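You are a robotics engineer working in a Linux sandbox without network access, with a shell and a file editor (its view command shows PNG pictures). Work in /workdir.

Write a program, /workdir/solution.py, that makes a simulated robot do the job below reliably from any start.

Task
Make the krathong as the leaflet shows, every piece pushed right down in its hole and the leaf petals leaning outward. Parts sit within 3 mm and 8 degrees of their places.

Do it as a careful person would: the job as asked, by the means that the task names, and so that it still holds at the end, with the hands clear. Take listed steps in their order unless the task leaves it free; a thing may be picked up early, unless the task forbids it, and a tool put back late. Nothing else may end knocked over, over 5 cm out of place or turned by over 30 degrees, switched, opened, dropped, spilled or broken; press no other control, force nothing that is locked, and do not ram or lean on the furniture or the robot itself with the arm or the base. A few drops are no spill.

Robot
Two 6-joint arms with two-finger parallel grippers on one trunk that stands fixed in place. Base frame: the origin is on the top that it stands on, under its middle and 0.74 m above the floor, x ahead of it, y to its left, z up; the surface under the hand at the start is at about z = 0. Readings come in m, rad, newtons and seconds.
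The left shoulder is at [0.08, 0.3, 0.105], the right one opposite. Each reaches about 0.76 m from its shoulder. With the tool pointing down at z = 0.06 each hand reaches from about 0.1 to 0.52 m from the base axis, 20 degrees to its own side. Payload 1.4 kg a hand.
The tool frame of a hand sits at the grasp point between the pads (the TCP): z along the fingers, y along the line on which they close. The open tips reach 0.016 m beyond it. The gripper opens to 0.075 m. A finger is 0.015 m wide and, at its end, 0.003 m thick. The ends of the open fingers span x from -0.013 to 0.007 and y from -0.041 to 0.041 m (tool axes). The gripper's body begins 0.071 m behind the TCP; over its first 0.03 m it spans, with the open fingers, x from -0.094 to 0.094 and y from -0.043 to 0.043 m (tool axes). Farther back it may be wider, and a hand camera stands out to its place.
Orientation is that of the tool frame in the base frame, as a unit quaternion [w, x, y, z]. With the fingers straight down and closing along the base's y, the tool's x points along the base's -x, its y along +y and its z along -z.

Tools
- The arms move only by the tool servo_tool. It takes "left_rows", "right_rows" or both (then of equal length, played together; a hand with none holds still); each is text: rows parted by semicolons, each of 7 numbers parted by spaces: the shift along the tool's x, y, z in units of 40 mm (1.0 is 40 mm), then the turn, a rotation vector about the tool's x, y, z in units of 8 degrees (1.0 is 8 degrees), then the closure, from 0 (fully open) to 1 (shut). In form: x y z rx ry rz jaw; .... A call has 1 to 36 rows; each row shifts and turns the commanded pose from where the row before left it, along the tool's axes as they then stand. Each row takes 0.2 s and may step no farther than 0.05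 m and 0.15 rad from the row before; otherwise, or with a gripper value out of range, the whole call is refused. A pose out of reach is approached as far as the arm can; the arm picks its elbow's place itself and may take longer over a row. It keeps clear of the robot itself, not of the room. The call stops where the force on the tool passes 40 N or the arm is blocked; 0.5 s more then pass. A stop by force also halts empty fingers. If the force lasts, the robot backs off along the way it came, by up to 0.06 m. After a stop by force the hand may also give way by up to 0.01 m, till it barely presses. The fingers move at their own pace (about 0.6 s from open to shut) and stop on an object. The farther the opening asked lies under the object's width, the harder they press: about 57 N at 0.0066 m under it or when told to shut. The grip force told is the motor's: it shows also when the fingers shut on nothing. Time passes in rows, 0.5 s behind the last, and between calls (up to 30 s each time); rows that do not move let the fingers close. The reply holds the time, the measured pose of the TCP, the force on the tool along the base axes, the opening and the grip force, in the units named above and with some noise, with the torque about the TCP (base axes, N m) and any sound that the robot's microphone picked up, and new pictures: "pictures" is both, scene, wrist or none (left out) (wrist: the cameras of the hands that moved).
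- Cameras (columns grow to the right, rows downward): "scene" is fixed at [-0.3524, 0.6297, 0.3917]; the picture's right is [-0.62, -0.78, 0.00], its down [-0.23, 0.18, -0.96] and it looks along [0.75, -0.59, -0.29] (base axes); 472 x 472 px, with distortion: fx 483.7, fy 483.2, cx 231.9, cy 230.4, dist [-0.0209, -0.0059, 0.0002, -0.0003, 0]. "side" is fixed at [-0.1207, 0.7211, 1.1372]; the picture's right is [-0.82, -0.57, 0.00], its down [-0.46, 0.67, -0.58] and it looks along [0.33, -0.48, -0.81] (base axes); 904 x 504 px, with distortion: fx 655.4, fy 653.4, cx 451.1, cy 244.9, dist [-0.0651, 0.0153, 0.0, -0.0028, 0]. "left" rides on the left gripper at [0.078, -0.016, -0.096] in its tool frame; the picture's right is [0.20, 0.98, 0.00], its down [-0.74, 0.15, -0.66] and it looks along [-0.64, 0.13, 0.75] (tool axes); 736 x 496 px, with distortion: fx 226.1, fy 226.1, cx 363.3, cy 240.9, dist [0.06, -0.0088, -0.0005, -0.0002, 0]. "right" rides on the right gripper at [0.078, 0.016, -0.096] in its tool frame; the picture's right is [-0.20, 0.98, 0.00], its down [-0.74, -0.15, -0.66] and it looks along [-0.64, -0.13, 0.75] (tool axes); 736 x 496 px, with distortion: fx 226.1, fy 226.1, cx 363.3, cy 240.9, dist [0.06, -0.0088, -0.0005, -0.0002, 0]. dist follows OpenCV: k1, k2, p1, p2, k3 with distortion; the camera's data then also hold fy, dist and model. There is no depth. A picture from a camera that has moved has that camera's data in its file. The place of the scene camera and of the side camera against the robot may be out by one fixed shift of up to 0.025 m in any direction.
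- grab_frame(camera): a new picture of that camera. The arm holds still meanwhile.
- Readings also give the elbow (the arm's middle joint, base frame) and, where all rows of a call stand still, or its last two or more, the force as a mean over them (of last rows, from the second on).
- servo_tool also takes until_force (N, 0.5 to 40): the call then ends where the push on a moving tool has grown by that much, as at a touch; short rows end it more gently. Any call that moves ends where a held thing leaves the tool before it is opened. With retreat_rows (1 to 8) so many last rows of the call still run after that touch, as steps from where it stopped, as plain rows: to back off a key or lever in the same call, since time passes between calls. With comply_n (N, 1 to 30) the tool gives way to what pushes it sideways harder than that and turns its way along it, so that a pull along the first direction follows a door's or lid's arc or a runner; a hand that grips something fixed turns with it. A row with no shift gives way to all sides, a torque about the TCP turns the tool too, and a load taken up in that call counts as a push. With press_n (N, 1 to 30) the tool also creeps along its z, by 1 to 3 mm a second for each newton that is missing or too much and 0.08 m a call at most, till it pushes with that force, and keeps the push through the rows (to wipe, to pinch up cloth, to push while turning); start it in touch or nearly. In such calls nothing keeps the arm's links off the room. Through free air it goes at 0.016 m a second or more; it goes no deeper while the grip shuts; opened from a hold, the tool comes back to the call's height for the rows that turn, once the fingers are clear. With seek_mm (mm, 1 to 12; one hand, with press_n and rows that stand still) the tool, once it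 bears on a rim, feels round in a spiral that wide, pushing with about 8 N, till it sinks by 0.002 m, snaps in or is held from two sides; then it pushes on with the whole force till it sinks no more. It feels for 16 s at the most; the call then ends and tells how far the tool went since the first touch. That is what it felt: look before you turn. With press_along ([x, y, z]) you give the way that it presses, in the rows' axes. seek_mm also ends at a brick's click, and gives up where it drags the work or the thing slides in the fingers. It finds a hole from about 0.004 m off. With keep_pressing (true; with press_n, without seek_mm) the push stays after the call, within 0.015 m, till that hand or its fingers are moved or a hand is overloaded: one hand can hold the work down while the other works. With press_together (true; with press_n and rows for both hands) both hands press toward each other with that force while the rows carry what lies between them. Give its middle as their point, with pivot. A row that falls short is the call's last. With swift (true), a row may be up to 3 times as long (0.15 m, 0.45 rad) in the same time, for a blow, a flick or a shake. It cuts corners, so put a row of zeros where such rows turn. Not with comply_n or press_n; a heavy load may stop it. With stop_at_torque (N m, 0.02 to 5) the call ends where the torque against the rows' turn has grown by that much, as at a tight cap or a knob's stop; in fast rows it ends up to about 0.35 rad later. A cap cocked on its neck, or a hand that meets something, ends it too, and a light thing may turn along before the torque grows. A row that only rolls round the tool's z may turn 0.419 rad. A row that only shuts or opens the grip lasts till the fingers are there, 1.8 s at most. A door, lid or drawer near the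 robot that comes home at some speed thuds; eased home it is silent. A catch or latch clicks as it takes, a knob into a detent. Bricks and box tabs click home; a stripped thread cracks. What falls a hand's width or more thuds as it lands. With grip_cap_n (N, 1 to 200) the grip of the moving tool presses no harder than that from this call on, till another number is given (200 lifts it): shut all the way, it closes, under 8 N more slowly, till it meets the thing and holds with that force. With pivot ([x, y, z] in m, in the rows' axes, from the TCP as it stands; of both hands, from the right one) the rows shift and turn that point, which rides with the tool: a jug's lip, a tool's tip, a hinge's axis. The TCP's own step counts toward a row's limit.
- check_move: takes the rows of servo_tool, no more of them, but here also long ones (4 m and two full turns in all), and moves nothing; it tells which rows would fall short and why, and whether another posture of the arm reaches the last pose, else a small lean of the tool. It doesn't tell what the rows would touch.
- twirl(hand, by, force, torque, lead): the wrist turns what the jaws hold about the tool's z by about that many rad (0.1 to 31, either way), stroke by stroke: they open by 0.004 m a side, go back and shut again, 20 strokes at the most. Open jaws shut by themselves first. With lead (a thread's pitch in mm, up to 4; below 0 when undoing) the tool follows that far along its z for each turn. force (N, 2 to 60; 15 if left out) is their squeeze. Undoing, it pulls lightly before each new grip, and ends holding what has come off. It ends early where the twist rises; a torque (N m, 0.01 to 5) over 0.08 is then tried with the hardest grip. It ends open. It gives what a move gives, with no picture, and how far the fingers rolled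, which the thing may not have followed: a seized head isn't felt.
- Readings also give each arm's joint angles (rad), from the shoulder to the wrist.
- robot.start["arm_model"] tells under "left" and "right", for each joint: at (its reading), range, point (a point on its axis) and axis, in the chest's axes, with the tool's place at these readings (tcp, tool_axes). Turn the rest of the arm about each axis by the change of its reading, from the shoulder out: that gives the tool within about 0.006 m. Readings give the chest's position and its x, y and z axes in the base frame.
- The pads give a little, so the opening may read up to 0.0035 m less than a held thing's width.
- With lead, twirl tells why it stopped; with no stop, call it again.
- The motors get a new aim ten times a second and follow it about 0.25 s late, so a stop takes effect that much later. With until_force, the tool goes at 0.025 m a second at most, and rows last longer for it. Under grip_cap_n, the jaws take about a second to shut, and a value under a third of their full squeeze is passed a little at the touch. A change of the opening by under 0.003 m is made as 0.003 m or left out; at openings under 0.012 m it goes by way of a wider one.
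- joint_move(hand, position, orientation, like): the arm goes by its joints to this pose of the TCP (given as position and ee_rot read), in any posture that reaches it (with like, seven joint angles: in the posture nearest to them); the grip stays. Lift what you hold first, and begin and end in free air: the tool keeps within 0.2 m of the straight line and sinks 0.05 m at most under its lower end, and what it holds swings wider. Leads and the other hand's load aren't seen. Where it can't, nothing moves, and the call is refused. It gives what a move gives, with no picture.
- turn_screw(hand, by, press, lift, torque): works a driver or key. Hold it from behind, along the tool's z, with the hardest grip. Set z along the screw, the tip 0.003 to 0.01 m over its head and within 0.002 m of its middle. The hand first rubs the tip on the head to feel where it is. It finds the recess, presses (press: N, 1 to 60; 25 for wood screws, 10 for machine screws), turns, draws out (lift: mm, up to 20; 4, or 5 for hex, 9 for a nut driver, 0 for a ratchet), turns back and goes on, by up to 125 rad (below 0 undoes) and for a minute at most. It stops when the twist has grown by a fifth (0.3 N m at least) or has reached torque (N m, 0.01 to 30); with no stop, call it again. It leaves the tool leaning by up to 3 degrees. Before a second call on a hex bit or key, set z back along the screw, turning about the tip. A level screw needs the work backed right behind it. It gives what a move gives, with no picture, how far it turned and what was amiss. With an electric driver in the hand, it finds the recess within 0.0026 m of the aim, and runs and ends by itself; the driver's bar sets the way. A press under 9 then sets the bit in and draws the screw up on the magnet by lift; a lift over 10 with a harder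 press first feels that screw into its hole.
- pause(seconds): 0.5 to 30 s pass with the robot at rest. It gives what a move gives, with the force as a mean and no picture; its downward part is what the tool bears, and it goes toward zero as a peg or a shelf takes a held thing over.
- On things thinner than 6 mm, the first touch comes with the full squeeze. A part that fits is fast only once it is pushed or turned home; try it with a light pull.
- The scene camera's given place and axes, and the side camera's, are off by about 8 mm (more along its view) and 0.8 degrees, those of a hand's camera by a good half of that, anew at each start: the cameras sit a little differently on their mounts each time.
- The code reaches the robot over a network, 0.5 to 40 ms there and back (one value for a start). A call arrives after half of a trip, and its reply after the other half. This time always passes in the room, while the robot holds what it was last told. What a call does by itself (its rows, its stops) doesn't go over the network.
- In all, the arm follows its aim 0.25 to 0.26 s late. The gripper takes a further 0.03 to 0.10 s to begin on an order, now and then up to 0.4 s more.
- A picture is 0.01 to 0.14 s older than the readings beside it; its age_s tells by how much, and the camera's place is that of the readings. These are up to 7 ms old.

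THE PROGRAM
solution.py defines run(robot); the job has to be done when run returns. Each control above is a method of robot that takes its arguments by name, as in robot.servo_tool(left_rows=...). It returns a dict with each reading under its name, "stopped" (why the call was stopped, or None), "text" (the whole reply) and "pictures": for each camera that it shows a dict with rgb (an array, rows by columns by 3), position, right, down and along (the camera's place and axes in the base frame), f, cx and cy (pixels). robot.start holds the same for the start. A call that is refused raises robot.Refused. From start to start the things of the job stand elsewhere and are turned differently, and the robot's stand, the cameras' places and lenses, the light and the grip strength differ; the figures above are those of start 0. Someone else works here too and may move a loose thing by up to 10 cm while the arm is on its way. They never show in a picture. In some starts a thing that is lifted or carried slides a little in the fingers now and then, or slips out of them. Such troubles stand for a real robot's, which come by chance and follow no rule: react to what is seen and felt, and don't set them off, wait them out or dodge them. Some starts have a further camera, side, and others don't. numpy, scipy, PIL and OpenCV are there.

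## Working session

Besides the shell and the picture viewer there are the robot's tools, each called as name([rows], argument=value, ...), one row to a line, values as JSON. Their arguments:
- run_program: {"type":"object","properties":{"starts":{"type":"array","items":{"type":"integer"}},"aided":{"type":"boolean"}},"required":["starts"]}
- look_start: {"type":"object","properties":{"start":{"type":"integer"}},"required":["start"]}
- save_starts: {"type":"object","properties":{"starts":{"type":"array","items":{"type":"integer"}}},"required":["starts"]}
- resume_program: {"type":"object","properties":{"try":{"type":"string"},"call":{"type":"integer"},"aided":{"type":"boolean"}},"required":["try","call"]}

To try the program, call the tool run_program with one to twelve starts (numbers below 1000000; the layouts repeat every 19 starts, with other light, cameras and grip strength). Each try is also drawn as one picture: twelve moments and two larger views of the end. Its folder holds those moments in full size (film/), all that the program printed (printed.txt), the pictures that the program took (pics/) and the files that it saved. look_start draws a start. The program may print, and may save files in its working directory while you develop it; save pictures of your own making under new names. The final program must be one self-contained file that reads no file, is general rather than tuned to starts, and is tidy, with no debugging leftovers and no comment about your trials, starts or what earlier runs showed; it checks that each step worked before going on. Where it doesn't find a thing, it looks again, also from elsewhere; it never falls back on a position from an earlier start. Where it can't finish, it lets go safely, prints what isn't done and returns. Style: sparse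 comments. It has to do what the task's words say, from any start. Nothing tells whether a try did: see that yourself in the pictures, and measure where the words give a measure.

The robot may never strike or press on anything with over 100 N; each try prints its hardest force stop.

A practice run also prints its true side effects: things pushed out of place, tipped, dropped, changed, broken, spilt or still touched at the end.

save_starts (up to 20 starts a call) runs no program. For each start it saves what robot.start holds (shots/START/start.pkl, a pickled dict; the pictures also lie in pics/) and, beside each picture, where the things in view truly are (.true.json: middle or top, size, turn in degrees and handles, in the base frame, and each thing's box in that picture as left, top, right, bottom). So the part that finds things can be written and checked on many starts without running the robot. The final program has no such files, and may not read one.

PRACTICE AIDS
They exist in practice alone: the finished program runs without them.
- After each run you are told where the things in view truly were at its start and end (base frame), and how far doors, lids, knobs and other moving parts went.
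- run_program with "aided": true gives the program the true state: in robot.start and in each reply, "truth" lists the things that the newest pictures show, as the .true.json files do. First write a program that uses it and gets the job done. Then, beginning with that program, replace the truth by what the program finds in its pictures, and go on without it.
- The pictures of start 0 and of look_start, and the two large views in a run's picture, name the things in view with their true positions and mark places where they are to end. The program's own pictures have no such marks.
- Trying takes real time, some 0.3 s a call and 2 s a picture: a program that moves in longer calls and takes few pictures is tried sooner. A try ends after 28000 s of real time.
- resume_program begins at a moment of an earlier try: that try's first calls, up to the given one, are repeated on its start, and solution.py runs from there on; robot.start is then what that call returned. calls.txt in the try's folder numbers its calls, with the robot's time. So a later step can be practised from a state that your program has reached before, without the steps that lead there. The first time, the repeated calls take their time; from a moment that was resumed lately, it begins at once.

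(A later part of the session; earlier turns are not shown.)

```bash
cd /workdir; cat prog/h_plan.py
```

```text
# ---------------------------------------------------------------- ways to hold a piece

class Grip:
    """How a kind of piece is handled, in mm and newtons.

    It is taken by its sides on a line from start to end (y and z), and held well at the opening `firm`.
    It is swung by a push on the lever point, with fingers as far apart as `fork`.
    """

    def __init__(self, start, end, lever, width, play, force, firm=0, fork=0):
        self.line = along(MM * np.array([0, *start]), MM * np.array([0, *end]), 1.5 * MM)
        self.middle, self.lever, self.fork = self.line.mean(0), MM * np.array([0, *lever]), fork * MM
        self.width, self.force, self.firm = width * MM, force, firm * MM
        self.wide, self.slack = (width + play) * MM, max(width + 4, 14) * MM


GRIPS = {'petal': Grip((0.2, 2), (2.8, 26), (8.3, 41), 46.5, 8, 2, 42, 16),
         'marigold': Grip((0, 10), (0, 22), (0, -10), 36, 16, 1, 34),
         'amaranth': Grip((0, 9), (0, 20), (0, -10), 25, 16, 1, 22),
         'candle': Grip((0, 44), (0, 56), (0, 10), 12.8, 12, 15), 'incense': Grip((0, 54), (0, 68), (0, 0), 4, 16, 20)}
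PAD, NOSE = np.array([-0.5 * MM, 0, FINGER[0, 0]]), MM * np.array([1, 0, 12.5])
HOVER, DEPTH, TIP = 40 * MM, 16.4 * MM, -16.4 * MM * EZ
# Where two fingers stand astride an end of a lying piece to shove it: y and z of the place, and their opening.
FORKS = {'petal': MM * np.array([[0, -5, 28], [10, 48, 26]]), 'marigold': MM * np.array([[0, 0, 18]]),
         'amaranth': MM * np.array([[0, -1, 14]])}
# What it costs to upright a piece in the fingers, and to lay it down and take it again.
UPRIGHTING, DETOUR, HOPELESS = 1.5, 6.0, 7.0
# The farther a part of the hand is from its tips, the more room it wants.
MARGINS = np.minimum(0.06 * norm(hand_balls('left', 0)[:, :3] - PAD), 5 * MM)


def beyond(excess):
    """A cost that rises steeply past a limit."""
    return 3 * np.maximum(excess, 0) / MM


def crowding(room, weight=1.0):
    near = np.exp(-(room - MARGINS).clip(-5 * MM) / (2.5 * MM)).sum(-1)
    return weight * np.log1p(0.1 * near) + beyond(-(room - 0.3 * MARGINS).min(-1) - 0.7 * MM)


def strain(q, least=0.03):
    """The cost of joints near their limits, and of a stretched arm, which holds its aim badly."""
    stretch = np.exp((Q_LOW[2] - np.nan_to_num(q[..., 2]).clip(Q_LOW[2])) / 0.3)
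    return 0.5 * np.exp(-(slack(q) - least).clip(0) / 0.08) + 60 * (least - slack(q)).clip(0) + 1.2 * stretch


def ball_gaps(balls, T, thing):
    P = apply(T, balls[..., :3])
    return thing.distance(P.reshape(-1, 3)).reshape(P.shape[:-1]) - balls[..., 3]


def in_pads(P):
    """How far points in the tool's frame lie inside the pads' outline."""
    x, z = P[..., 0], P[..., 2]
    back = np.interp(-z, -FINGER[:, 0], FINGER[:, 1])
    return np.min([FINGER[0, 0] - z, FINGER_FRONT - x, 0.8 * (x - back), z + 0.03], 0)


def frailty(kind, T):
    """The cost of a shallow hold on a piece at these poses in the tool's frame."""
    grip = GRIPS[kind]
    hold = np.min([np.sort(in_pads(apply(T, grip.line + s * grip.width / 2 * EX)))[:, -3:].mean(1) for s in (-1, 1)], 0)
    return 1.2 * np.exp(-hold.clip(0) / (2.5 * MM)) + beyond(MM - hold)


def grasp_cost(kind, G, width):
    """What speaks against tool poses G in the piece's frame, closing along its x from this opening."""
    grip, shape, back = GRIPS[kind], piece_shape(kind), inv(G)
    free = ball_gaps(hand_balls('left', width), G, shape).min(1)
    wider = shape.rows[np.abs(shape.rows[:, 0, 0]) > grip.width / 2 + MM, 0]
    foul = in_pads(apply(back, wider)).max(1, initial=-1.0)
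    shy = 3 * MM if kind in FLOWERS else 1.5 * MM
    middle, skew = apply(back, grip.middle), 1 - G[:, 0, 1] ** 2
    # A flower that is to be swung comes part way out of the fingers.
    short = (kind in FLOWERS) * (1 - G[:, 2, 2] ** 2) * (middle[:, 2] - 3 * MM).clip(0) / (12 * MM)
    return (frailty(kind, back) + 2 * np.exp(-free.clip(0) / shy) + beyond(MM - free)
            + 2 * np.exp(foul.clip(None, 0) / (1.5 * MM)) + beyond(foul + MM) + 9 * skew
            + (middle[:, 1] / (6 * MM)) ** 2 + short)


@functools.lru_cache(None)
def grasps(kind):
    """Square grasps from all sides, each at the best place on the part, and their costs."""
    grip = GRIPS[kind]
    depth, face, lean = map(np.ravel, np.meshgrid(MM * np.array([2.5, 5, 9, 12]), (1, -1), DEG * np.arange(-180, 180, 7.5)))
    R = turn(EX, lean) @ frame(-EZ, face[:, None] * EY)
    G = pose(R, grip.line[:, None] - (R @ (PAD - depth[:, None] * EZ)[..., None])[..., 0])
    cost = np.array([grasp_cost(kind, each, grip.wide) for each in G])
    cost += (norm(grip.line - grip.middle)[:, None] / 0.025) ** 2
    G, cost = G[cost.argmin(0), np.arange(len(R))], cost.min(0)
    return G[cost < 3], cost[cost < 3]


def spins(kind):
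    """Turns about a piece's axis that leave it the same."""
    return pose(turn(EZ, DEG * np.arange(0, 1 if kind == 'petal' else 180, 15)))


# How the pieces lie on a bare table: either face up.
RESTS = {kind: turn(EX, DEG * np.array(tilts)) for kind, tilts in (
    ('petal', (107, -78)), ('marigold', (57, -57)), ('amaranth', (69, -69)), ('candle', (90, -90)), ('incense', (90, -90)))}


def from_above(R, G):
    """Which grasps can be made on a piece that lies like this."""
    return G[:, :3, 2] @ R[2] < -0.66


def squared(kind, G):
    """Tool poses in the frame of a round piece, with that frame turned so that they close along its x."""
    return G if kind == 'petal' else pose(turn(EZ, -heading(G[..., :3, 1]))) @ G


def aligned(kind, T, width):
    """A piece's pose in the tool's frame once the fingers have shut to this width: in their middle, and square if need be."""
    middle, x, R = GRIPS[kind].middle, T[:3, 0] * np.sign(T[1, 0]), T[:3, :3]
    if kind in STICKS or kind == 'petal' and width < GRIPS[kind].width - MM:
        R = turn(unit(np.cross(x, EY)), np.arccos(min(x[1], 1))) @ R
    return pose(R, apply(T, middle) * [1, 0, 1] - R @ middle)


def askew(kind, T):
    """The angle by which a held petal's blade is out of square with the fingers."""
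    return np.arccos(min(abs(T[1, 0]), 1)) * (kind == 'petal')


def lean(T):
    """The angle, about the line between the fingers, by which a held piece's axis points past the wrist."""
    return np.arctan2(T[..., 0, 2], -T[..., 2, 2])


def swung(kind, T, angle):
    """A held piece's pose once it has swung about the pinch, till its lean is less by this angle."""
    line = apply(T, GRIPS[kind].line)
    depth = in_pads(line)
    pivot = pose(p=line[depth > min(depth.max() - MM, 0)].mean(0))
    return pivot @ pose(turn(EY, angle)) @ inv(pivot) @ T


def pushing(kind, T, swing, R, parts):
    """Poses of the other hand, in the holding one's frame, as its tips come near, swing the piece and draw back.

    That hand follows half of the swing; it is turned like R where the piece has no lean.
    """
    spots, ahead = (apply(swung(kind, T, swing * each), GRIPS[kind].lever) for each in (parts, parts + 0.01))
    R = turn(EY, (swing * parts - lean(T)) / 2) @ R[..., None, :, :]
    ways = unit(ahead - spots)
    arc = pose(R, spots - 6 * MM * ways - R @ NOSE)
    near, off = shifted(arc[..., :1, :, :], -10 * MM * ways[0]), shifted(arc[..., -1:, :, :], -4 * MM * ways[-1])
    return np.concatenate([backed(near, 30 * MM), near, arc, off, backed(off, HOVER)], -3)


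@functools.lru_cache(None)
def piece_balls(kind):
    balls = []
    for solid in piece_shape(kind).solids:
        P = lattice(solid.points.min(0), solid.points.max(0), MM)
        inside = -solid.distance(P)
        while (inside > 0).any():
            k = inside.argmax()
            balls.append([*P[k], inside[k] + MM])
            inside[norm(P - P[k]) < inside[k] + 6 * MM] = 0
    return np.array(balls)


def load_of(kind, T):
    balls = piece_balls(kind)
    return np.c_[apply(T, balls[:, :3]), balls[:, 3]]


class Planner(Scout):
    """Chooses grasps, holes, and places to lay a piece down for a better grasp."""

    def __init__(self, robot):
        super().__init__(robot)
        self.failed, self.turn = [], None

    def load(self, arm):
        return load_of(arm.held.kind, arm.held.node.T) if arm.held else None

    def free_holes(self, kind):
        return [k for k, (name, _) in enumerate(HOLES) if name == kind and k not in self.seated]

    def holder_of(self, k):
        """Holes are numbered through: first those of the base, then those of the right rack."""
        return self.base if k < len(HOLES) else self.racks[1]

    def hole(self, k):
        return self.holder_of(k).T @ (HOLES + self.racks[1].holes)[k][1]

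    def spare_holes(self):
        return [k for k, (name, _) in enumerate(self.racks[1].holes, len(HOLES))
                if name == SPARE and all(norm((piece.centre - self.hole(k)[:3, 3])[:2]) > 0.035 for piece in self.loose)]

    def in_hole(self, piece):
        tip = apply(piece.T, -14 * MM * EZ)[None]
        return piece.T[2, 2] > 0.9 and any(holder.distance(tip)[0] < -2 * MM for holder in self.holders())

    def rate(self, arm, T, width, things, rise=None, limit=HOPELESS):
        """What it costs to stand at these tool poses, to come and go along the fingers, and to rise so far."""
        shape, T = T.shape[:-2], T.reshape(-1, 4, 4)
        stands = [(T, 0.03, 1), (backed(T, 0.012), -0.02, 0.3), (backed(T, HOVER), -0.14, 0.3)]
        stands += [] if rise is None else [(shifted(T, rise), 0.01, 0.3)]
        cost, postures, width = np.zeros(len(T)), [], np.broadcast_to(width, shape).ravel()
        for poses, least, weight in stands:
            postures.append(arm.joints(poses))
            cost += strain(postures[-1], least) * (0.4 + 0.6 * weight)
        for q, (_, _, weight) in zip(postures, stands):
            k = cost < limit
            if k.any():
                cost[k] += crowding(self.room(arm, q[k].clip(Q_LOW, Q_HIGH), width[k], things, each=True), weight)
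        for old in self.failed:
            far, wide = gap(T, old)
            cost += 1.5 * np.exp(-far / 0.03 - wide / 0.4)
        return np.where(cost < limit, cost, np.inf).reshape(shape)

    def rate_setting(self, arm, kind, G, k, limit=3.5):
        """The cost of setting a piece in a hole, for each of these grasps and each turn about its axis."""
        balls = load_of(kind, self.hole(k))
        cost = self.rate(arm, self.hole(k) @ spins(kind) @ G[:, None], GRIPS[kind].slack,
                         self.obstacles(self.seated.get(k)), (DEPTH + 12 * MM) * EZ, limit)
        covered = gaps(balls[:, :3], balls[:, 3], self.loose).min() < -MM
        blind = unit(apply(G, arm.mount()[:3, 3]) - TIP)[:, 2] > 0.75
        return cost + (2 * (1 + G[:, 2, 2]) + 0.4 * blind + DETOUR * covered)[:, None]

    def outlook(self, kind):
        """For each arm and square grasp, the cost of setting; and how much each free hole is needed for other pieces."""
        (G, cost), holes = grasps(kind), self.free_holes(kind) if kind == self.turn else self.spare_holes()
        leans, faces = lean(inv(G)), G[:, 0, 1] > 0
        swings = np.abs(leans[:, None] - leans)
        uprighting = np.where((faces[:, None] == faces) & (np.abs(leans[:, None]) < 150 * DEG),
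                              UPRIGHTING + (swings / (95 * DEG)) ** 4, np.inf)
        tables = {}
        for arm in self.arms:
            direct = np.transpose([self.rate_setting(arm, kind, G, k).min(1) + 0.5 * cost for k in holes])
            tables[arm] = np.minimum(direct, (uprighting[..., None] + direct).min(1))
        demand, spots = np.zeros(len(holes)), np.array([self.hole(k)[:3, 3] for k in holes])
        if kind != self.turn:
            # A stick that is put aside should be out of the way, and in sight of the left hand.
            others = [piece.centre for piece in self.loose if piece.kind in FLOWERS] + [self.base.T[:3, 3]]
            demand += 2 * np.exp(-(cdist(spots, others) / 0.1) ** 2).max(1) + 10 * (norm(spots - foot('left')) - 0.6).clip(0)
        for piece in self.loose:
            if piece.kind == kind == 'petal':
                usable = from_above(piece.T[:3, :3], G)
                reaches = np.any([tables[arm][usable & (slack(arm.joints(piece.T @ G)) > 0.05)].min(0, initial=9) < DETOUR
                                  for arm in self.arms], 0)
                demand += reaches / max(reaches.sum(), 1)
        return SimpleNamespace(holes=holes, demand=2 * demand,
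                               costs={arm: (table + 2 * demand).min(1) for arm, table in tables.items()})

    def onward(self, kind, arm, outlook):
        """What is still to pay once the arm has a piece, for each square grasp."""
        awkward = np.min([grasps(kind)[0][:, :3, 2] @ R[2] for R in RESTS[kind]], 0) + 0.75
        return np.minimum(outlook.costs[arm], outlook.demand.min() + DETOUR + 6 * awkward.clip(0))

    def plan_pick(self, piece, arm, outlook, rounds, near=None, but=()):
        """The best way for this arm to take the piece: square grasps first, then small changes to them."""
        kind, others = piece.kind, self.obstacles(piece, *but)
        grip, square, onward = GRIPS[kind], grasps(kind)[0], self.onward(kind, arm, outlook)
        rise = (DEPTH + 3 * MM) * piece.T[:3, 2] if self.in_hole(piece) else None
        weights = np.array([1, 1, 1, 20])

        def judge(T, width):
            cost = self.rate(arm, T, width, others, rise, 90)
            k = np.flatnonzero(np.isfinite(cost))
            G = squared(kind, inv(piece.T) @ T[k])
            cost[k] += grasp_cost(kind, G, width[k]) if len(k) else 0
            total = cost.copy()
            total[k] += onward[cdist((G * weights).reshape(-1, 16), (square * weights).reshape(-1, 16)).argmin(1)]
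            return cost, total

        if near:
            T, width = (piece.T @ near.G)[None], np.array([near.width])
        else:
            skews = turn(EZ, DEG * np.array([0, -18, 18] * (kind == 'petal') or [0]))
            turns = spins(kind) @ pose(p=grip.middle) @ pose(skews) @ pose(p=-grip.middle)
            T = (piece.T @ turns[:, None] @ square).reshape(-1, 4, 4)
            T = T[T[:, 2, 2] < -0.3]
            width = np.full(len(T), grip.wide)
        cost, total = judge(T, width)
        for scale in np.geomspace(0.6 if near else 1.5, 0.25, rounds):
            best = np.argsort(total)[:24]
            k = np.repeat(best[np.isfinite(total[best])], 16)
            if not len(k):
                break
            moves = scale * RNG.normal(size=(len(k), 6)) * np.repeat([1.5 * MM, 7 * DEG], 3) * (RNG.random((len(k), 6)) < 0.6)
            moves[::16] = 0
            T = T[k] @ pose(p=PAD) @ twist(moves) @ pose(p=-PAD)
            width = (width[k] + moves[:, 1] * RNG.normal(0, 2, len(k))).clip(grip.slack, grip.wide + 8 * MM)
            cost, total = judge(T, width)
            keep = total.reshape(-1, 16).argmin(1) + np.arange(0, len(k), 16)
            T, width, cost, total = T[keep], width[keep], cost[keep], total[keep]
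        k = total.argmin()
        lifted = load_of(kind, shifted(piece.T, 8 * MM * EZ))
        covered = gaps(lifted[:, :3], lifted[:, 3], [other for other in self.loose if other is not piece]).min() < -MM
        ease = 0.7 * (kind == 'petal' and rise is not None)
        return SimpleNamespace(piece=piece, arm=arm, G=inv(piece.T) @ T[k], width=width[k], outlook=outlook, risk=cost[k],
                               onward=np.nan_to_num(total[k]) - cost[k], cost=total[k] + ease + 3 * covered + 3 * (not piece.sure))

    def choose(self, pieces, outlook):
        """The cheapest way to take one of these pieces; None if there is no safe one."""
        rough = [self.plan_pick(piece, arm, outlook, 0) for piece in pieces for arm in self.arms]
        best = None
        for plan in sorted((plan for plan in rough if np.isfinite(plan.cost)), key=lambda plan: plan.cost):
            if best and (plan.cost - 0.9 * plan.risk > best.cost or best.risk < 2.2):
                continue
            plan = self.plan_pick(plan.piece, plan.arm, outlook, 4 if plan.risk < 2 else 12)
            if plan.risk < HOPELESS and (not best or plan.cost < best.cost):
                best = plan
        return best

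    def rate_shoves(self, piece, arm, shoves, most):
        """The costs of shoves, the tool's paths and the piece's last poses; only the likeliest are rated in full."""
        kind, things, grip = piece.kind, self.obstacles(piece), GRIPS[piece.kind]
        forks, (face, bend, length, aside, pitch, roll, sink) = shoves[:, :3], shoves[:, 3:].T
        ways = polar(heading(piece.T[:, 2]) + np.pi * (forks[:, 1] > 0.03) + bend)
        across = np.cross(EZ, ways)
        contact = apply(piece.T, np.c_[0 * bend, forks[:, :2]])
        spots = (contact + aside[:, None] * across)[:, None] + np.outer(length, np.linspace(0, 1, 7))[..., None] * ways[:, None]
        places = (pose(turn(EZ, bend), spots.swapaxes(0, 1)) @ pose(p=-contact) @ piece.T).swapaxes(0, 1)
        R = turn(across, pitch) @ turn(ways, roll) @ frame(-EZ, face[:, None] * ways)
        tips = np.concatenate([spots[:, :1] - 8 * MM * ways[:, None], spots[:, 2::2]], 1) - sink[:, None, None] * EZ
        paths = pose(R[:, None], tips - (R @ PAD)[:, None])
        # The piece must not run into anything, and ends within reach with room beside it.
        rims, beside = (np.vstack([grip.line[::5] + s * (grip.width / 2 + more) * EX for s in (-1, 1)]) for more in (0, 8 * MM))
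        rims = np.vstack([rims, TIP, piece.shape.solids[-1].centre])
        sunk = (clearance(apply(piece.T, rims), things).clip(None, 0) - clearance(apply(places[:, 1:], rims), things)).max((1, 2))
        free = clearance(apply(places[:, -1], beside) + 8 * MM * EZ, things).min(1)
        far = np.min([norm(apply(places[:, -1], piece.shape.hull.centre) - foot(hand)) for hand in SIDE], 0)
        cost = (beyond(sunk - 2 * MM) / 3 + 3 * np.exp(-free.clip(0) / (4 * MM)) + 60 * (np.abs(far - 0.3) - 0.16).clip(0)
                + 8 * length + 2 * np.exp(-sink / (2 * MM)) + (aside / (5 * MM)) ** 2
                + (bend / (25 * DEG)) ** 2 + (roll / (15 * DEG)) ** 2 + (pitch / (60 * DEG)) ** 2)
        k = np.argsort(cost + strain(arm.joints(paths)).max(1) + 4 * RNG.random(len(cost)))[:most]
        total = np.full(len(cost), np.inf)
        total[k] = (cost[k] + self.rate(arm, paths[k], forks[k, 2:], things, limit=200).max(1)
                    + beyond(MM - ball_gaps(hand_balls(arm.hand, forks[k, 2]), paths[k, 0], piece).min(1)))
        return total, paths, places[:, -1]

    def plan_shove(self, piece, outlook):
        """A straight shove that takes a lying piece to where the fingers have room; None if there is no such."""
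        kind, options, count = piece.kind, [], 8000
        if kind not in FORKS or abs(piece.T[2, 2]) > 0.7:
            return None
        # The bend from the piece's axis, the length, the offset aside, the tool's pitch and roll, and how deep its tips go.
        low, high = np.array([(-0.6, 0.02, -3 * MM, -1.1, -0.4, 0), (0.6, 0.2, 3 * MM, 1.1, 0.4, 7 * MM)])
        for arm in self.arms:
            shoves = np.c_[RNG.choice(FORKS[kind], count), RNG.choice([-1, 1], count), RNG.uniform(low, high, (count, 6))]
            cost, paths, places = self.rate_shoves(piece, arm, shoves, 400)
            for scale in np.geomspace(0.15, 0.04, 6):
                shoves = np.repeat(shoves[np.argsort(cost)[:16]], 12, 0)
                moves = scale * (high - low) * RNG.normal(size=(len(shoves), 6)) * (np.arange(len(shoves)) % 12 > 0)[:, None]
                shoves[:, 4:] = (shoves[:, 4:] + moves).clip(low, high)
                cost, paths, places = self.rate_shoves(piece, arm, shoves, len(shoves))
                cost[cost > np.repeat(cost.reshape(-1, 12).min(1), 12)] = np.inf
            options += [SimpleNamespace(piece=piece, arm=arm, path=paths[k], width=shoves[k, 2], end=places[k], cost=cost[k])
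                        for k in np.flatnonzero(cost < 14)]
        options = sorted(options, key=lambda plan: plan.cost)[:10]
        for plan in options:
            moved = Piece(kind, plan.end)
            plan.cost += min(12, *(self.plan_pick(moved, arm, outlook, 0, but=[piece]).risk for arm in self.arms))
        return min((plan for plan in options if plan.cost < 20), key=lambda plan: plan.cost, default=None)

    def plan_clearing(self, piece, outlook):
        """How to take up an incense stick that bars the way to a piece; None if that would not help."""
        sticks = sorted((each for each in self.loose if each.kind == 'incense' and self.in_hole(each)),
                        key=lambda stick: norm(stick.centre - piece.centre))
        if (not sticks or not self.spare_holes() or norm((sticks[0].centre - piece.centre)[:2]) > 0.1
                or min(self.plan_pick(piece, arm, outlook, 4, but=sticks).risk for arm in self.arms) > 2.6):
            return None
        return self.choose(sticks[:1], self.outlook('incense'))

    def plan_setting(self, arm, outlook, T):
        """For each of these poses of the held piece in the fingers, the cost of the best hole, that hole, and the turn."""
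        kind = arm.held.kind
        cost = np.stack([self.rate_setting(arm, kind, inv(T), k, 5.5) + demand
                         for k, demand in zip(outlook.holes, outlook.demand)], 1)
        best = [np.unravel_index(each.argmin(), each.shape) for each in cost]
        return [SimpleNamespace(cost=each[n, m], hole=outlook.holes[n], spin=spins(kind)[m]) for each, (n, m) in zip(cost, best)]

    def rate_pushes(self, arm, swing):
        """Ways to turn the other hand for a push on the held piece, and their costs."""
        kind, T, parts = arm.held.kind, arm.held.node.T, np.linspace(0, 1, 3)
        way = np.diff(apply(swung(kind, T, swing * parts[::2]), GRIPS[kind].lever), axis=0)
        fork, scatter = GRIPS[kind].fork, RNG.normal(0, 0.7, (600, 3))
        R = frame(unit(way) + scatter, RNG.normal(size=(600, 3)))
        if fork:
            # Two tips side by side keep a blade from twisting.
            fingers = unit(way) + scatter * [1, 0, 1]
            R = frame(fingers, np.cross(EY, fingers) * RNG.choice([-1, 1], (600, 1)) + RNG.normal(0, 0.07, (600, 3)))[:80]
        cost = (1 - R[:, :, 2] @ unit(way[0])) + 0.6 * (not fork) * (1 - np.abs(R[:, 1, 0]))
        R = turn(EY, (lean(T) - swing / 2) / 2) @ R
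        path, pusher = pushing(kind, T, swing, R, parts), hand_balls(self.other(arm).hand, fork)
        holder = hand_balls(arm.hand, arm.width)
        shank = pusher[norm((pusher[:, :3] - NOSE)[:, ::2]) > 9 * MM]
        # A flower's lean shows only by its stem, which the pusher's own fingers must not hide.
        for n, part in ((1, 0), (5, 1)) if kind in FLOWERS else ():
            stem = apply(inv(path[:, n]) @ swung(kind, T, swing * part), along(TIP, 0 * EZ, 4 * MM))
            hidden = gripper(fork).crossed(self.other(arm).mount()[:3, 3], stem.reshape(-1, 3), MM)
            cost += 0.8 * hidden.reshape(len(R), -1).mean(1)
        for n, part in zip((4, 2, 3, 1, 0, 6), (1, 0, 0.5, 0, 0, 1)):
            k = np.flatnonzero(cost < 5)
            hands = ball_gaps(pusher, path[k, n], Balls(holder[:, :3], holder[:, 3])).min(1)
            free = ball_gaps(shank, path[k, n], Thing(arm.held.shape, swung(kind, T, swing * part))).min(1)
            cost[k] += 6 * np.exp(-hands.clip(0) / (3 * MM)) + beyond(3 * MM - hands) + beyond(MM - free)
        k = np.argsort(cost)[:min(40, (cost < 4).sum())]
        return R[k], path[k][:, [0, 2, 4, 6]], cost[k]

    def plan_meeting(self, arm, swing):
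        """Where the hands meet, low over the table, so that the other one can swing the held piece."""
        helper, things, fork, count = self.other(arm), self.obstacles(), GRIPS[arm.held.kind].fork, 8000
        R, paths, costs = self.rate_pushes(arm, swing)
        if not len(R):
            return None
        spots = RNG.uniform((0.15, -0.35, 0.08), (0.5, 0.35, 0.3), (count, 3))
        pitch, yaw, roll = RNG.uniform([-0.6, -1.3, -2], [2, 1.3, 2], (count, 3)).T
        T = pose(turn(EZ, heading(spots - foot(arm.hand))) @ turn(EY, pitch) @ turn(EZ, yaw) @ turn(EX, roll) @ TOOL_AT_REST, spots)
        q = arm.joints(T)
        over_base = np.exp(-(norm((spots - self.base.T[:3, 3])[:, :2]) / 0.15) ** 6)
        by_foot = np.exp(-(np.min([norm((spots - foot(hand))[:, :2]) for hand in SIDE], 0) / 0.15) ** 6)
        cost = strain(q, 0.1) + 8 * spots[:, 2] + 2 * (over_base + by_foot)
        k = np.argsort(cost)[:1500]
        k = k[self.room(arm, np.nan_to_num(q[k]), arm.width, things, self.load(arm)) > 2 * ROOM][:600]
        others = helper.joints(T[k, None, None] @ paths)
        cost = cost[k, None] + costs + strain(others, 0.08).max(-1)
        n, m = np.arange(len(k)), (cost + RNG.random(cost.shape)).argmin(1)
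        q, others, cost = q[k], others[n, m].clip(Q_LOW, Q_HIGH), cost[n, m]
        for n in np.argsort(cost)[:(cost < 10).sum()]:
            (a, ra), (b, rb) = arm.balls(q[n][None], arm.width), helper.balls(others[n], fork)
            apart = np.min([cdist(a[0], each) for each in b], 0) - ra[:, None] - rb
            if min(apart[:LINKS].min(), apart[:, :LINKS].min()) > 25 * MM and self.room(helper, others[n], fork, things).min() > 2 * ROOM:
                return SimpleNamespace(q=q[n], R=R[m[n]], swing=swing, cost=cost[n])
        return None

    def plan_upright(self, arm, outlook, limit):
        """How to swing the held piece in the fingers, so that setting it costs less than the limit; None if there is no way."""
        kind, T = arm.held.kind, arm.held.node.T
        swings = lean(T) - DEG * np.arange(-48, 49, 8)
        ends = swung(kind, T, swings)
        setting = np.array([plan.cost for plan in self.plan_setting(arm, outlook, ends)]) + 2 * frailty(kind, ends)
        cost = 0.6 * setting + 0.4 * ndimage.maximum_filter1d(setting, 3).clip(None, setting + 4) + 0.4 * np.abs(swings)
        for k in np.argsort(cost)[:5]:
            for most in (100 * DEG, 50 * DEG) if setting[k] + UPRIGHTING < limit and abs(swings[k]) > 6 * DEG else ():
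                plan = self.plan_meeting(arm, swings[k].clip(-most, most))
                if plan:
                    return plan
        return None

    def plan_rest(self, arm, outlook):
        """A tool pose at which to lay the held piece on a free part of the table, where it is best taken again."""
        kind, count, things = arm.held.kind, 12000, self.obstacles()
        shape, G = piece_shape(kind), grasps(kind)[0]
        spots = RNG.uniform((0.13, -0.5, 0.01), (0.52, 0.5, 0.01), (count, 3))
        free = np.min([thing.distance(spots) for thing in things], 0) - shape.hull.radius
        spots, free = spots[free > 0], free[free > 0]
        rests = turn(EZ, RNG.uniform(-np.pi, np.pi, len(spots))) @ RESTS[kind][RNG.integers(2, size=len(spots))]
        errors = RNG.normal(0, 1, (len(spots), 3)) * RNG.random((len(spots), 1)) * DEG * np.array([22, 0, 14])

        def lying(R):
            heights = -(R[:, 2] @ shape.points.T).min(1, keepdims=True)
            return pose(R, (spots - R @ shape.hull.centre) * [1, 1, 0] + heights * EZ)

        T = shifted(lying(rests @ rot(errors)), MM * EZ) @ inv(arm.held.node.T)
        balls = hand_balls(arm.hand, GRIPS[kind].wide)
        lift = (2 * MM + balls[:, 3] - T[:, 2, :3] @ balls[:, :3].T - T[:, 2, 3:]).max(1).clip(0)
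        T = shifted(T, lift[:, None] * EZ)
        cost = ((norm(errors) / (18 * DEG)) ** 2 + 3 * np.exp(-free / 0.02) + strain(arm.joints(T))
                + 9 * (T[:, 2, 2] > -0.55) + lift / (3 * MM))
        places, best = lying(rests), (np.inf, None)
        for k in np.argsort(cost + RNG.random(len(cost)))[:80]:
            total = cost[k] + self.rate(arm, T[k], GRIPS[kind].wide, things)
            if total < best[0]:
                usable = from_above(rests[k], G)
                again = [self.rate(each, places[k] @ G[usable], GRIPS[kind].wide, things)
                         + np.minimum(outlook.costs[each][usable], DETOUR) for each in self.arms]
                best = min(best, (total + min(np.min(again), 2 * DETOUR), T[k]), key=lambda option: option[0])
        return best[1]
```

```bash
cd /workdir; cat prog/i_work.py
```

```text
# ---------------------------------------------------------------- taking and setting pieces

JAW_STIFFNESS, PUSH = 5.3 / MM, 36 * DEG
STEADY = (0.5 * MM, 0.5 * MM, 0.3 * MM), (0.08 * DEG, 0.08 * DEG, 0.35 * DEG)
CREEP, JOLT = (0.1 * MM, 0.3 * DEG), ((0.6 * MM, 0.2 * MM, 0.6 * MM), (0.5 * DEG, 1.5 * DEG, 0.5 * DEG))
GRASP, SLIP = np.array([[[2, 0.7, 2], [4, 8, 4]], [[3, 1, 3], [3, 10, 3]]]) * [[MM], [DEG]]
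# How a held piece may have moved: along its axis in mm, and about the line between the fingers in degrees.
SLIPS = [(0, 0), (4, 0), (-5, 0), (0, 12), (0, -12), (8, 0), (4, 20), (4, -20), (-10, 0), (0, 30), (0, -30),
         (0, 50), (0, -50), (0, 75), (0, -75)]
# A petal may also have twisted about its length, or in its own plane.
TWISTS = DEG * np.array([(0, 0, 16), (0, 0, -16), (0, 20, 0), (0, -20, 0), (0, 0, 32), (0, 0, -32)])
GOOD = {'petal': 0.7, 'marigold': 0.63, 'amaranth': 0.63, 'candle': 0.63, 'incense': 0.66}


def off_place(kind, T):
    """How far, and by what angle, a piece is from its place, given its pose in the hole's frame."""
    return norm(T[:3, 3]), norm(rotvec(T)) if kind == 'petal' else np.arccos(min(T[2, 2], 1))


def stem(kind):
    """How deep a piece goes into its hole."""
    return -piece_shape(kind).points[:, 2].min()


def in_place(kind, T):
    far, wide = off_place(kind, T)
    return far < (3.3 if kind == 'marigold' else 2.6) * MM and wide < 7.5 * DEG


def tip_doubt(piece):
    """By how much, and in which level direction, the place of a fitted piece's tip is least sure."""
    J = piece.T[:2, :3] @ np.hstack([np.eye(3), np.cross(np.eye(3), TIP).T])
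    variances, ways = np.linalg.eigh(J @ piece.node.cover @ J.T)
    return np.sqrt(variances[1]), np.r_[ways[:, 1], 0]


class Worker(Planner):
    """Handles one piece at a time, and checks each step in the pictures."""

    def __init__(self, robot):
        super().__init__(robot)
        self.stale, self.attempt = False, None

    def fix(self, arms, pieces, holders=()):
        """Takes pictures, and fits the hands' poses and these pieces to them."""
        views = [self.look(arm) for arm in arms]
        for view in views:
            if view.arm.held:
                view.arm.held.node.parent = view.node
        others = self.things() + [arm.held for arm in arms if arm.held]
        matches = fit(views, self.pin(holders, STEADY) + pieces, others, (6, 3, 2, 1.5))
        if holders and self.gone(matches, holders[0]):
            self.stale = True
            raise Setback('the base or a rack has been moved')
        for view in views:
            view.arm.drift = view.node.T @ inv(view.arm.tool()) @ view.arm.drift
        for piece in pieces:
            piece.quality = quality(matches, piece) - max(0.4 - tint_share(views, piece), 0) * (piece.kind != 'incense')
        return SimpleNamespace(views=views, matches=matches, others=others)

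    def holders_near(self, spot):
        ranked = sorted((holder.distance(spot[None])[0], k) for k, holder in enumerate(self.holders()))
        return [self.holders()[k] for far, k in ranked if far < 0.12]

    def withdraw(self, arm, far=HOVER):
        """Moves the hand out of a tight place by the clearest straight way."""
        T = arm.tool()
        mix = np.linspace(0, 1, 5)[:, None]
        ways = mix * EZ - (1 - mix) * T[:3, 2]
        ways = unit(np.vstack([ways, np.repeat(ways, 8, 0) + RNG.normal(0, 0.3, (40, 3))]))
        q = arm.joints(shifted(T, far * np.array([0.1, 0.25, 0.5, 1])[:, None, None] * ways).reshape(-1, 4, 4))
        other = self.other(arm)
        things = self.obstacles() + [self.as_obstacle(other, margin=0)]
        room = self.room(arm, np.nan_to_num(q).clip(Q_LOW, Q_HIGH), arm.width, things, self.load(arm), True)
        cost = np.log1p(np.exp(-room.clip(-5 * MM) / (2 * MM)).sum(1)) + 10 * (-slack(q)).clip(0) + 9 * (slack(q) < -0.14)
        cost = cost.reshape(4, -1).sum(0) + 0.5 * (np.arange(len(ways)) > 4)
        self.slide(arm, shifted(T, far * ways[np.argmin(cost)]), 5 * MM)

    def refit(self, arm, piece):
        """Looks at a loose piece from where the hand is."""
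        piece.node.loosen(((2 * MM, 2 * MM, 0.4 * MM), (1.5 * DEG, 1.5 * DEG, 4 * DEG)))
        T, known, rack = piece.T, piece.quality, self.racks[1]
        # One picture can't tell how far off a stick is, but its hole can.
        for kind, hole in rack.holes if piece.kind in STICKS and self.in_hole(piece) else ():
            if kind == piece.kind and gap(rack.T @ hole, T)[0] < 10 * MM:
                piece.node = Node(hole, (0.4 * MM, DEG), rack.node)
        seen = self.fix([arm], [piece], self.holders_near(T[:3, 3]))
        piece.node.T, piece.node.parent, eye = piece.T, None, apply(inv(T), seen.views[0].eye())
        if piece.quality < SURE[piece.kind] - 0.17:
            piece.node.reset(T)
            hidden = agreement(seen.matches, piece)[1] < 0.3 * len(piece.shape.outline(eye)[0])
            edge_on = piece.kind == 'petal' and abs(unit(eye) @ [0, 0.97, -0.25]) < 0.3 and piece.quality > 0.3
            piece.quality = known * (hidden or edge_on)
            if not piece.quality:
                raise Setback('the %s is not where it was' % piece.kind)
        piece.quality = max(piece.quality, known)

    def hold(self, arm, kind, T):
        """Notes a piece as held about like this."""
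        arm.held = Piece(kind, T)
        arm.held.node.reset(T, GRASP * (0.5 if kind in STICKS else 1), GRIPS[kind].middle)
        arm.held.shape = piece_shape(kind, 1.0 if kind in STICKS else round(np.clip(arm.width / GRIPS[kind].width, 0.7, 1), 2))
        arm.held.node.cover = np.linalg.inv(arm.held.node.info)

    def poise(self, arm, kind, room):
        """The jaws shut in steps of 3 mm, and bite again after a faint touch. Opens them so that a step ends in a firm one."""
        starts = [width for width in GRIPS[kind].firm + MM * np.array([13, 10]) if width < room + 2 * MM]
        for width in starts * 2 or [room]:
            self.grip(arm, width, grip_cap_n=200)
            if abs(arm.width - width) < 0.3 * MM:
                break

    def close(self, arm, piece, room):
        """Shuts the fingers on a piece; tells whether they have it."""
        kind, grip = piece.kind, GRIPS[piece.kind]
        T = inv(squared(kind, inv(piece.T) @ arm.tool()))
        for attempt in range(4):
            if kind not in STICKS:
                self.poise(arm, kind, room)
            self.grip(arm, 0, grip_cap_n=grip.force)
            if arm.width < 0.55 * grip.width:
                return False
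            squeeze, pressed = arm.squeeze - 0.35 * grip.force, arm.width < grip.firm + 1.2 * MM
            if kind in STICKS or (squeeze > 0.35 or pressed and kind in FLOWERS) and squeeze < 3.6 + attempt:
                break
        if kind not in STICKS:
            # An order this near to the jaws' own aim leaves them as they are.
            self.grip(arm, arm.width - arm.squeeze / JAW_STIFFNESS + 1.4 * MM)
        self.hold(arm, kind, aligned(kind, T, arm.width))
        return True

    def release(self, arm):
        """Opens the fingers; the piece is noted where they had it."""
        piece = Piece(arm.held.kind, arm.tool() @ arm.held.node.T, (2 * MM, 4 * DEG))
        piece.quality, arm.held = 0, None
        self.loose.append(piece)
        self.grip(arm, GRIPS[piece.kind].slack, grip_cap_n=200)
        return piece

    def buried(self, piece):
        """Whether a pose puts the piece's tip into the base where there is no hole."""
        tip = apply(inv(self.base.T) @ piece.T, TIP)
        return (self.base.shape.distance(tip[None])[0] < -1.5 * MM
                and min(norm((tip - T[:3, 3])[:2]) for _, T in HOLES) > 3 * MM)

    def check_hold(self, arm, arms, holders=(), touched=False):
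        """Finds how the piece sits in the fingers; it may have slid, or swung about the line between them."""
        piece, grip, thin = arm.held, GRIPS[arm.held.kind], arm.held.kind == 'incense'
        piece.node.loosen(JOLT if touched else CREEP, grip.middle)
        before, cover, scale = piece.node.T, piece.node.cover, 0.4 if thin else 1
        seen = self.fix(arms, [piece], holders)
        # One picture can't tell where a thin stick is.
        if thin and len(arms) == 1 and arm.width > 0.55 * grip.width:
            piece.node.T, piece.node.cover = before, cover
            return seen

        def finding(matches, doubt, fits):
            return evidence(matches, piece, doubt + 0.2 * self.buried(piece)), piece.node.T, piece.node.cover, fits

        found = [finding(seen.matches, 0, piece.quality)]
        guesses = [swung(piece.kind, before, scale * angle * DEG) @ pose(p=slide * MM * EZ) for slide, angle in SLIPS]
        if piece.kind == 'petal':
            guesses[5:5] = before @ pose(p=grip.middle) @ pose(rot(TWISTS)) @ pose(p=-grip.middle)
        for guess in guesses:
            if max(found, key=lambda each: each[0])[3] > GOOD[piece.kind] and not (touched and len(found) < 3):
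                break
            piece.node.reset(guess, scale * SLIP, grip.middle)
            matches = fit(seen.views, [piece], seen.others, (8, 5, 3, 2, 1.5), [view.node for view in seen.views])
            found.append(finding(matches, 0.06 + gap(guess, before)[1] / (800 * DEG), quality(matches, piece)))
        _, piece.node.T, piece.node.cover, piece.quality = max(found, key=lambda each: each[0])
        pinched = in_pads(apply(piece.node.T, grip.line)).max() > -2 * MM
        blind = piece.quality < SURE[piece.kind] - 0.17
        if arm.width < 0.55 * grip.width or arm.squeeze < 0.6 and (blind or not pinched):
            self.release(arm)
            raise Setback('the %s has left the fingers' % piece.kind)
        return seen

    def pick(self, plan):
        arm, piece, kind, grip = plan.arm, plan.piece, plan.piece.kind, GRIPS[plan.piece.kind]
        arm.asked, self.attempt = plan.width, piece.T @ plan.G
        self.travel(arm, arm.joints(backed(self.attempt, HOVER)), make_way=True)
        self.refit(arm, piece)
        plan = self.plan_pick(piece, arm, plan.outlook, 4, plan)
        if plan.risk > HOPELESS + 1:
            raise Setback('no room for the fingers')
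        arm.asked, T = plan.width, piece.T @ plan.G
        centre = apply(piece.T, grip.middle)
        self.settle(arm, backed(T, 14 * MM), MM, PAD)
        self.refit(arm, piece)
        T = self.attempt = shifted(T, apply(piece.T, grip.middle) - centre)
        tips = apply(T, PAD + np.outer([-0.5, 0.5], EY) * (plan.width + 3 * MM))
        low = clearance(tips - MM * EZ, self.holders()).min() < 1.5 * MM
        self.settle(arm, backed(T, 4 * MM), MM, PAD, 0.7)
        self.slide(arm, shifted(T, -MM * low * EZ), 3 * MM, 0.6)
        standing = self.in_hole(piece)
        if not self.close(arm, piece, plan.width):
            self.grip(arm, plan.width, grip_cap_n=200)
            piece.quality = 0
            raise Setback('the fingers missed the %s' % kind)
        self.loose.remove(piece)
        if standing:
            self.slide(arm, shifted(T, (stem(kind) + 5 * MM) * piece.T[:3, 2]), 3 * MM)
        self.withdraw(arm, 15 * MM if standing else 30 * MM)
        self.check_hold(arm, [arm])

    def shove(self, plan):
        """Pushes a lying piece along, with the fingers astride its end."""
        arm, piece, centre = plan.arm, plan.piece, plan.piece.centre
        arm.asked, self.attempt = plan.width, plan.path[0]
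        self.travel(arm, arm.joints(backed(plan.path[0], HOVER)), make_way=True)
        self.refit(arm, piece)
        path = shifted(plan.path, (piece.centre - centre) * [1, 1, 0])
        self.settle(arm, backed(path[0], 10 * MM), MM, PAD)
        piece.quality = 0
        for k, T in enumerate(path):
            self.slide(arm, T, 4 * MM, until_force=14)
            piece.node.reset(shifted(plan.end, T[:3, 3] - path[-1, :3, 3]) if k else piece.T)
            self.settle(arm, T, 1.3 * MM, PAD, 0.5)
        self.slide(arm, shifted(T, 6 * MM * unit(path[0, :3, 3] - T[:3, 3])))
        self.withdraw(arm)

    def upright(self, arm, plan):
        """Swings the piece in the light grip, by short pushes of the other hand's finger tips."""
        helper, kind, goal = self.other(arm), arm.held.kind, lean(arm.held.node.T) - plan.swing

        def next_push():
            rest = lean(arm.held.node.T) - goal
            swing = rest / (abs(rest) // PUSH + 1)
            return swing, arm.tool() @ pushing(kind, arm.held.node.T, swing, plan.R, np.linspace(0, 1, 4))

        self.travel(arm, plan.q, make_way=True)
        self.grip(helper, GRIPS[kind].fork)
        self.travel(helper, helper.joints(next_push()[1][0]))
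        self.check_hold(arm, self.arms)
        self.settle(helper, next_push()[1][1], MM, NOSE)
        self.check_hold(arm, self.arms)
        for _ in range(4):
            swing, stops = next_push()
            self.slide(helper, stops[2:-2], 2.5 * MM, 0.4)
            self.hold(arm, kind, swung(kind, arm.held.node.T, swing))
            self.slide(helper, stops[-2], 4 * MM)
            self.check_hold(arm, self.arms, touched=True)
            if (lean(arm.held.node.T) - goal) * np.sign(plan.swing) < 7 * DEG or askew(kind, arm.held.node.T) > 11 * DEG:
                break
        self.slide(helper, stops[-1])
        self.check_hold(arm, self.arms)

    def lay_down(self, arm, outlook):
        T = self.plan_rest(arm, outlook)
        if T is None:
            raise Setback('no place to lay the %s down' % arm.held.kind)
        self.travel(arm, arm.joints(backed(T, HOVER)), make_way=True)
        self.settle(arm, shifted(T, 4 * MM * EZ), 1.5 * MM)
        self.slide(arm, T, 2 * MM)
        self.grip(arm, GRIPS[self.release(arm).kind].wide)
        self.withdraw(arm)

    def watch(self, arm, T, hole, unsure):
        """Takes the other hand's camera to where it sees the hole and the piece over it, across the unsure direction."""
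        helper, piece = self.other(arm), arm.held
        stands = arm.joints(np.array([T, shifted(T, 30 * MM * EZ), backed(T, HOVER)])).clip(Q_LOW, Q_HIGH)
        points = apply(hole, np.vstack([MOUTHS[piece.kind][::2], along(3 * MM * EZ, 35 * MM * EZ, 4 * MM)]))
        helper.asked = OPEN
        q = self.viewpoints(helper, hole[:3, 3] + 0.02 * EZ, (0.13, 0.26), (12, 65), 900,
                            [self.as_obstacle(arm, each, GRIPS[piece.kind].wide) for each in stands])
        if not len(q):
            return None
        eyes = (helper.tool(q) @ helper.mount())[:, :3, 3]
        seen = self.in_sight(helper, q, points, 40)
        hiding = [*arm.blockers(), *self.seated.values()]
        hiding += [Thing(piece.shape.solids[-1], arm.tool() @ piece.node.T)] * (piece.kind in FLOWERS)
        for eye, row in zip(eyes, seen):
            for thing in hiding:
                row &= ~thing.crossed(eye, points, MM)
        rays = hole[:3, 3] - eyes
        worth = (seen.mean(1) + 0.05) * (0.15 + np.abs(np.cross(unit(rays), unsure)[:, 2])) / norm(rays)
        if piece.kind == 'petal':
            worth *= 0.2 + np.minimum(np.abs(unit(rays) @ hole[:3, 1]) / 0.45, 1)
        for k in np.argsort(-worth)[:4]:
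            path = self.route(helper, q[k], self.obstacles(), 60)
            if path is not None:
                return self.run_through(helper, path)
        return None

    def locate(self, arm, T, k):
        """Looks from new sides till the place of the held piece's tip is sure."""
        for _ in range(3):
            self.watch(arm, T, self.hole(k), tip_doubt(arm.held)[1])
            self.check_hold(arm, self.arms, [self.holder_of(k)])
            if tip_doubt(arm.held)[0] < 0.25 * MM and arm.held.quality > 0.5:
                break

    def seat(self, piece, k):
        self.loose.remove(piece)
        piece.node, piece.quality, self.seated[k] = Node(HOLES[k][1], parent=self.base.node), 1.0, piece
        self.base.shape = base_shape(tuple(sorted(self.seated)))

    def suspects(self, views, holes, unseen):
        """Those of the holes whose pieces the pictures show out of place; a hidden piece counts if `unseen`."""
        found = []
        for k in holes:
            piece = self.seated[k]
            piece.node.reset(HOLES[k][1], ((0.6 * MM, 0.6 * MM, 3 * MM), 4 * DEG))
            matches = fit(views, [piece], self.things(), (5, 3, 2, 1.5), [self.base.node] + [view.node for view in views])
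            fine = quality(matches, piece) > SURE[piece.kind] - 0.17 and in_place(piece.kind, inv(HOLES[k][1]) @ piece.node.T)
            if not fine and (unseen or agreement(matches, piece)[1] > 30):
                found.append(k)
        return found

    def inspect(self, holes):
        """Looks at seated pieces from new sides; one that is twice not seen in its place counts as loose again."""
        for first in (True, False):
            if holes:
                points, views = np.vstack([apply(self.hole(k), np.outer([0.01, 0.03], EZ)) for k in holes]), []
                others = [piece for k, piece in self.seated.items() if k not in holes]
                for arm in self.arms:
                    views += self.survey(arm, points, 2 + (len(holes) > 5), (0.17, 0.25), views, others)
                if self.gone(self.align(views), self.base):
                    self.stale = True
                    raise Setback('the base has been moved')
                holes = self.suspects(views, holes, first)
        for k in holes:
            piece = self.seated.pop(k)
            piece.node, piece.quality = Node(piece.T), 0
            self.loose.append(piece)
        self.base.shape = base_shape(tuple(sorted(self.seated)))

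    def set_in(self, arm, k, spin):
        """Feels the held piece's tip into a hole, takes it right down and lets go."""
        piece, kind, aside = arm.held, arm.held.kind, np.zeros(3)
        depth, end, holders = stem(kind), -stem(kind) * EZ, [self.holder_of(k)]

        def goal(height):
            return shifted(self.hole(k) @ spin @ inv(piece.node.T), height * EZ)

        def tip():
            return apply(piece.T, end) - self.hole(k)[:3, 3]

        def lowest():
            for height in MM * np.array([-2, 0, 3, 6]):
                if np.isfinite(self.rate(arm, goal(height), GRIPS[kind].slack, self.obstacles(), depth * EZ, HOPELESS + 2)):
                    return height
            raise Setback('the %s has turned in the fingers' % kind)

        self.attempt = goal(0)
        self.travel(arm, arm.joints(goal(depth + 12 * MM)), make_way=True)
        self.check_hold(arm, [arm], holders)
        for attempt in range(9):
            if attempt % 3 == 0:
                self.locate(arm, goal(0), k)
            for _ in range(3):
                lowest()
                self.settle(arm, goal(depth + 5 * MM), 0.8 * MM, apply(piece.node.T, end))
                read = apply(arm.tool() @ piece.node.T, end)
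                self.check_hold(arm, self.arms, holders)
                if norm(apply(piece.T, end) - read) < 1.5 * MM:
                    break
            self.settle(arm, shifted(goal(depth + 1.8 * MM), aside), 0.45 * MM, apply(piece.node.T, end), 0.6)
            self.slide(arm, shifted(goal(depth - 5 * MM), aside), 0.5 * MM, 0.5)
            self.check_hold(arm, self.arms, holders, True)
            if tip()[2] < -2.5 * MM and norm(tip()[:2]) < 2.5 * MM:
                break
            aside = ((-0.35 * tip()).clip(-MM, MM) + RNG.normal(0, 0.12 * MM * min(attempt + 1, 4), 3)) * [1, 1, 0]
            self.slide(arm, shifted(arm.tool(), 10 * MM * EZ), 3 * MM)
            self.check_hold(arm, self.arms, holders, True)
        else:
            raise Setback('the %s did not go in' % kind)
        for _ in range(2):
            low = lowest()
            self.slide(arm, goal(low), 0.9 * MM, 0.4)
            self.check_hold(arm, self.arms, holders, True)
            if tip()[2] + depth < max(low, 0) + 3 * MM:
                break
        piece = self.release(arm)
        if k >= len(HOLES):
            piece.upright = True
            return self.withdraw(arm)
        self.seat(piece, k)
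        self.withdraw(arm)
        self.inspect(self.suspects(self.fix(self.arms, [], [self.base]).views, [k], True))

    def carry_on(self, arm):
        """Sets the held piece, uprighting it first where that helps; else lays it down for a better grasp."""
        outlook = self.outlook(arm.held.kind)
        for attempt in range(4):
            kind, T = arm.held.kind, arm.held.node.T
            plan = self.plan_setting(arm, outlook, T[None])[0]
            firm = askew(kind, T) < 8 * DEG and (kind != 'petal' or frailty(kind, T[None])[0] < 4.5)
            swing = attempt < 3 and firm and plan.cost > outlook.demand.min() + 2.5 and self.plan_upright(arm, outlook, plan.cost)
            if not swing:
                break
            self.upright(arm, swing)
        if np.isfinite(plan.cost):
            self.set_in(arm, plan.hole, plan.spin)
        else:
            self.lay_down(arm, outlook)
```

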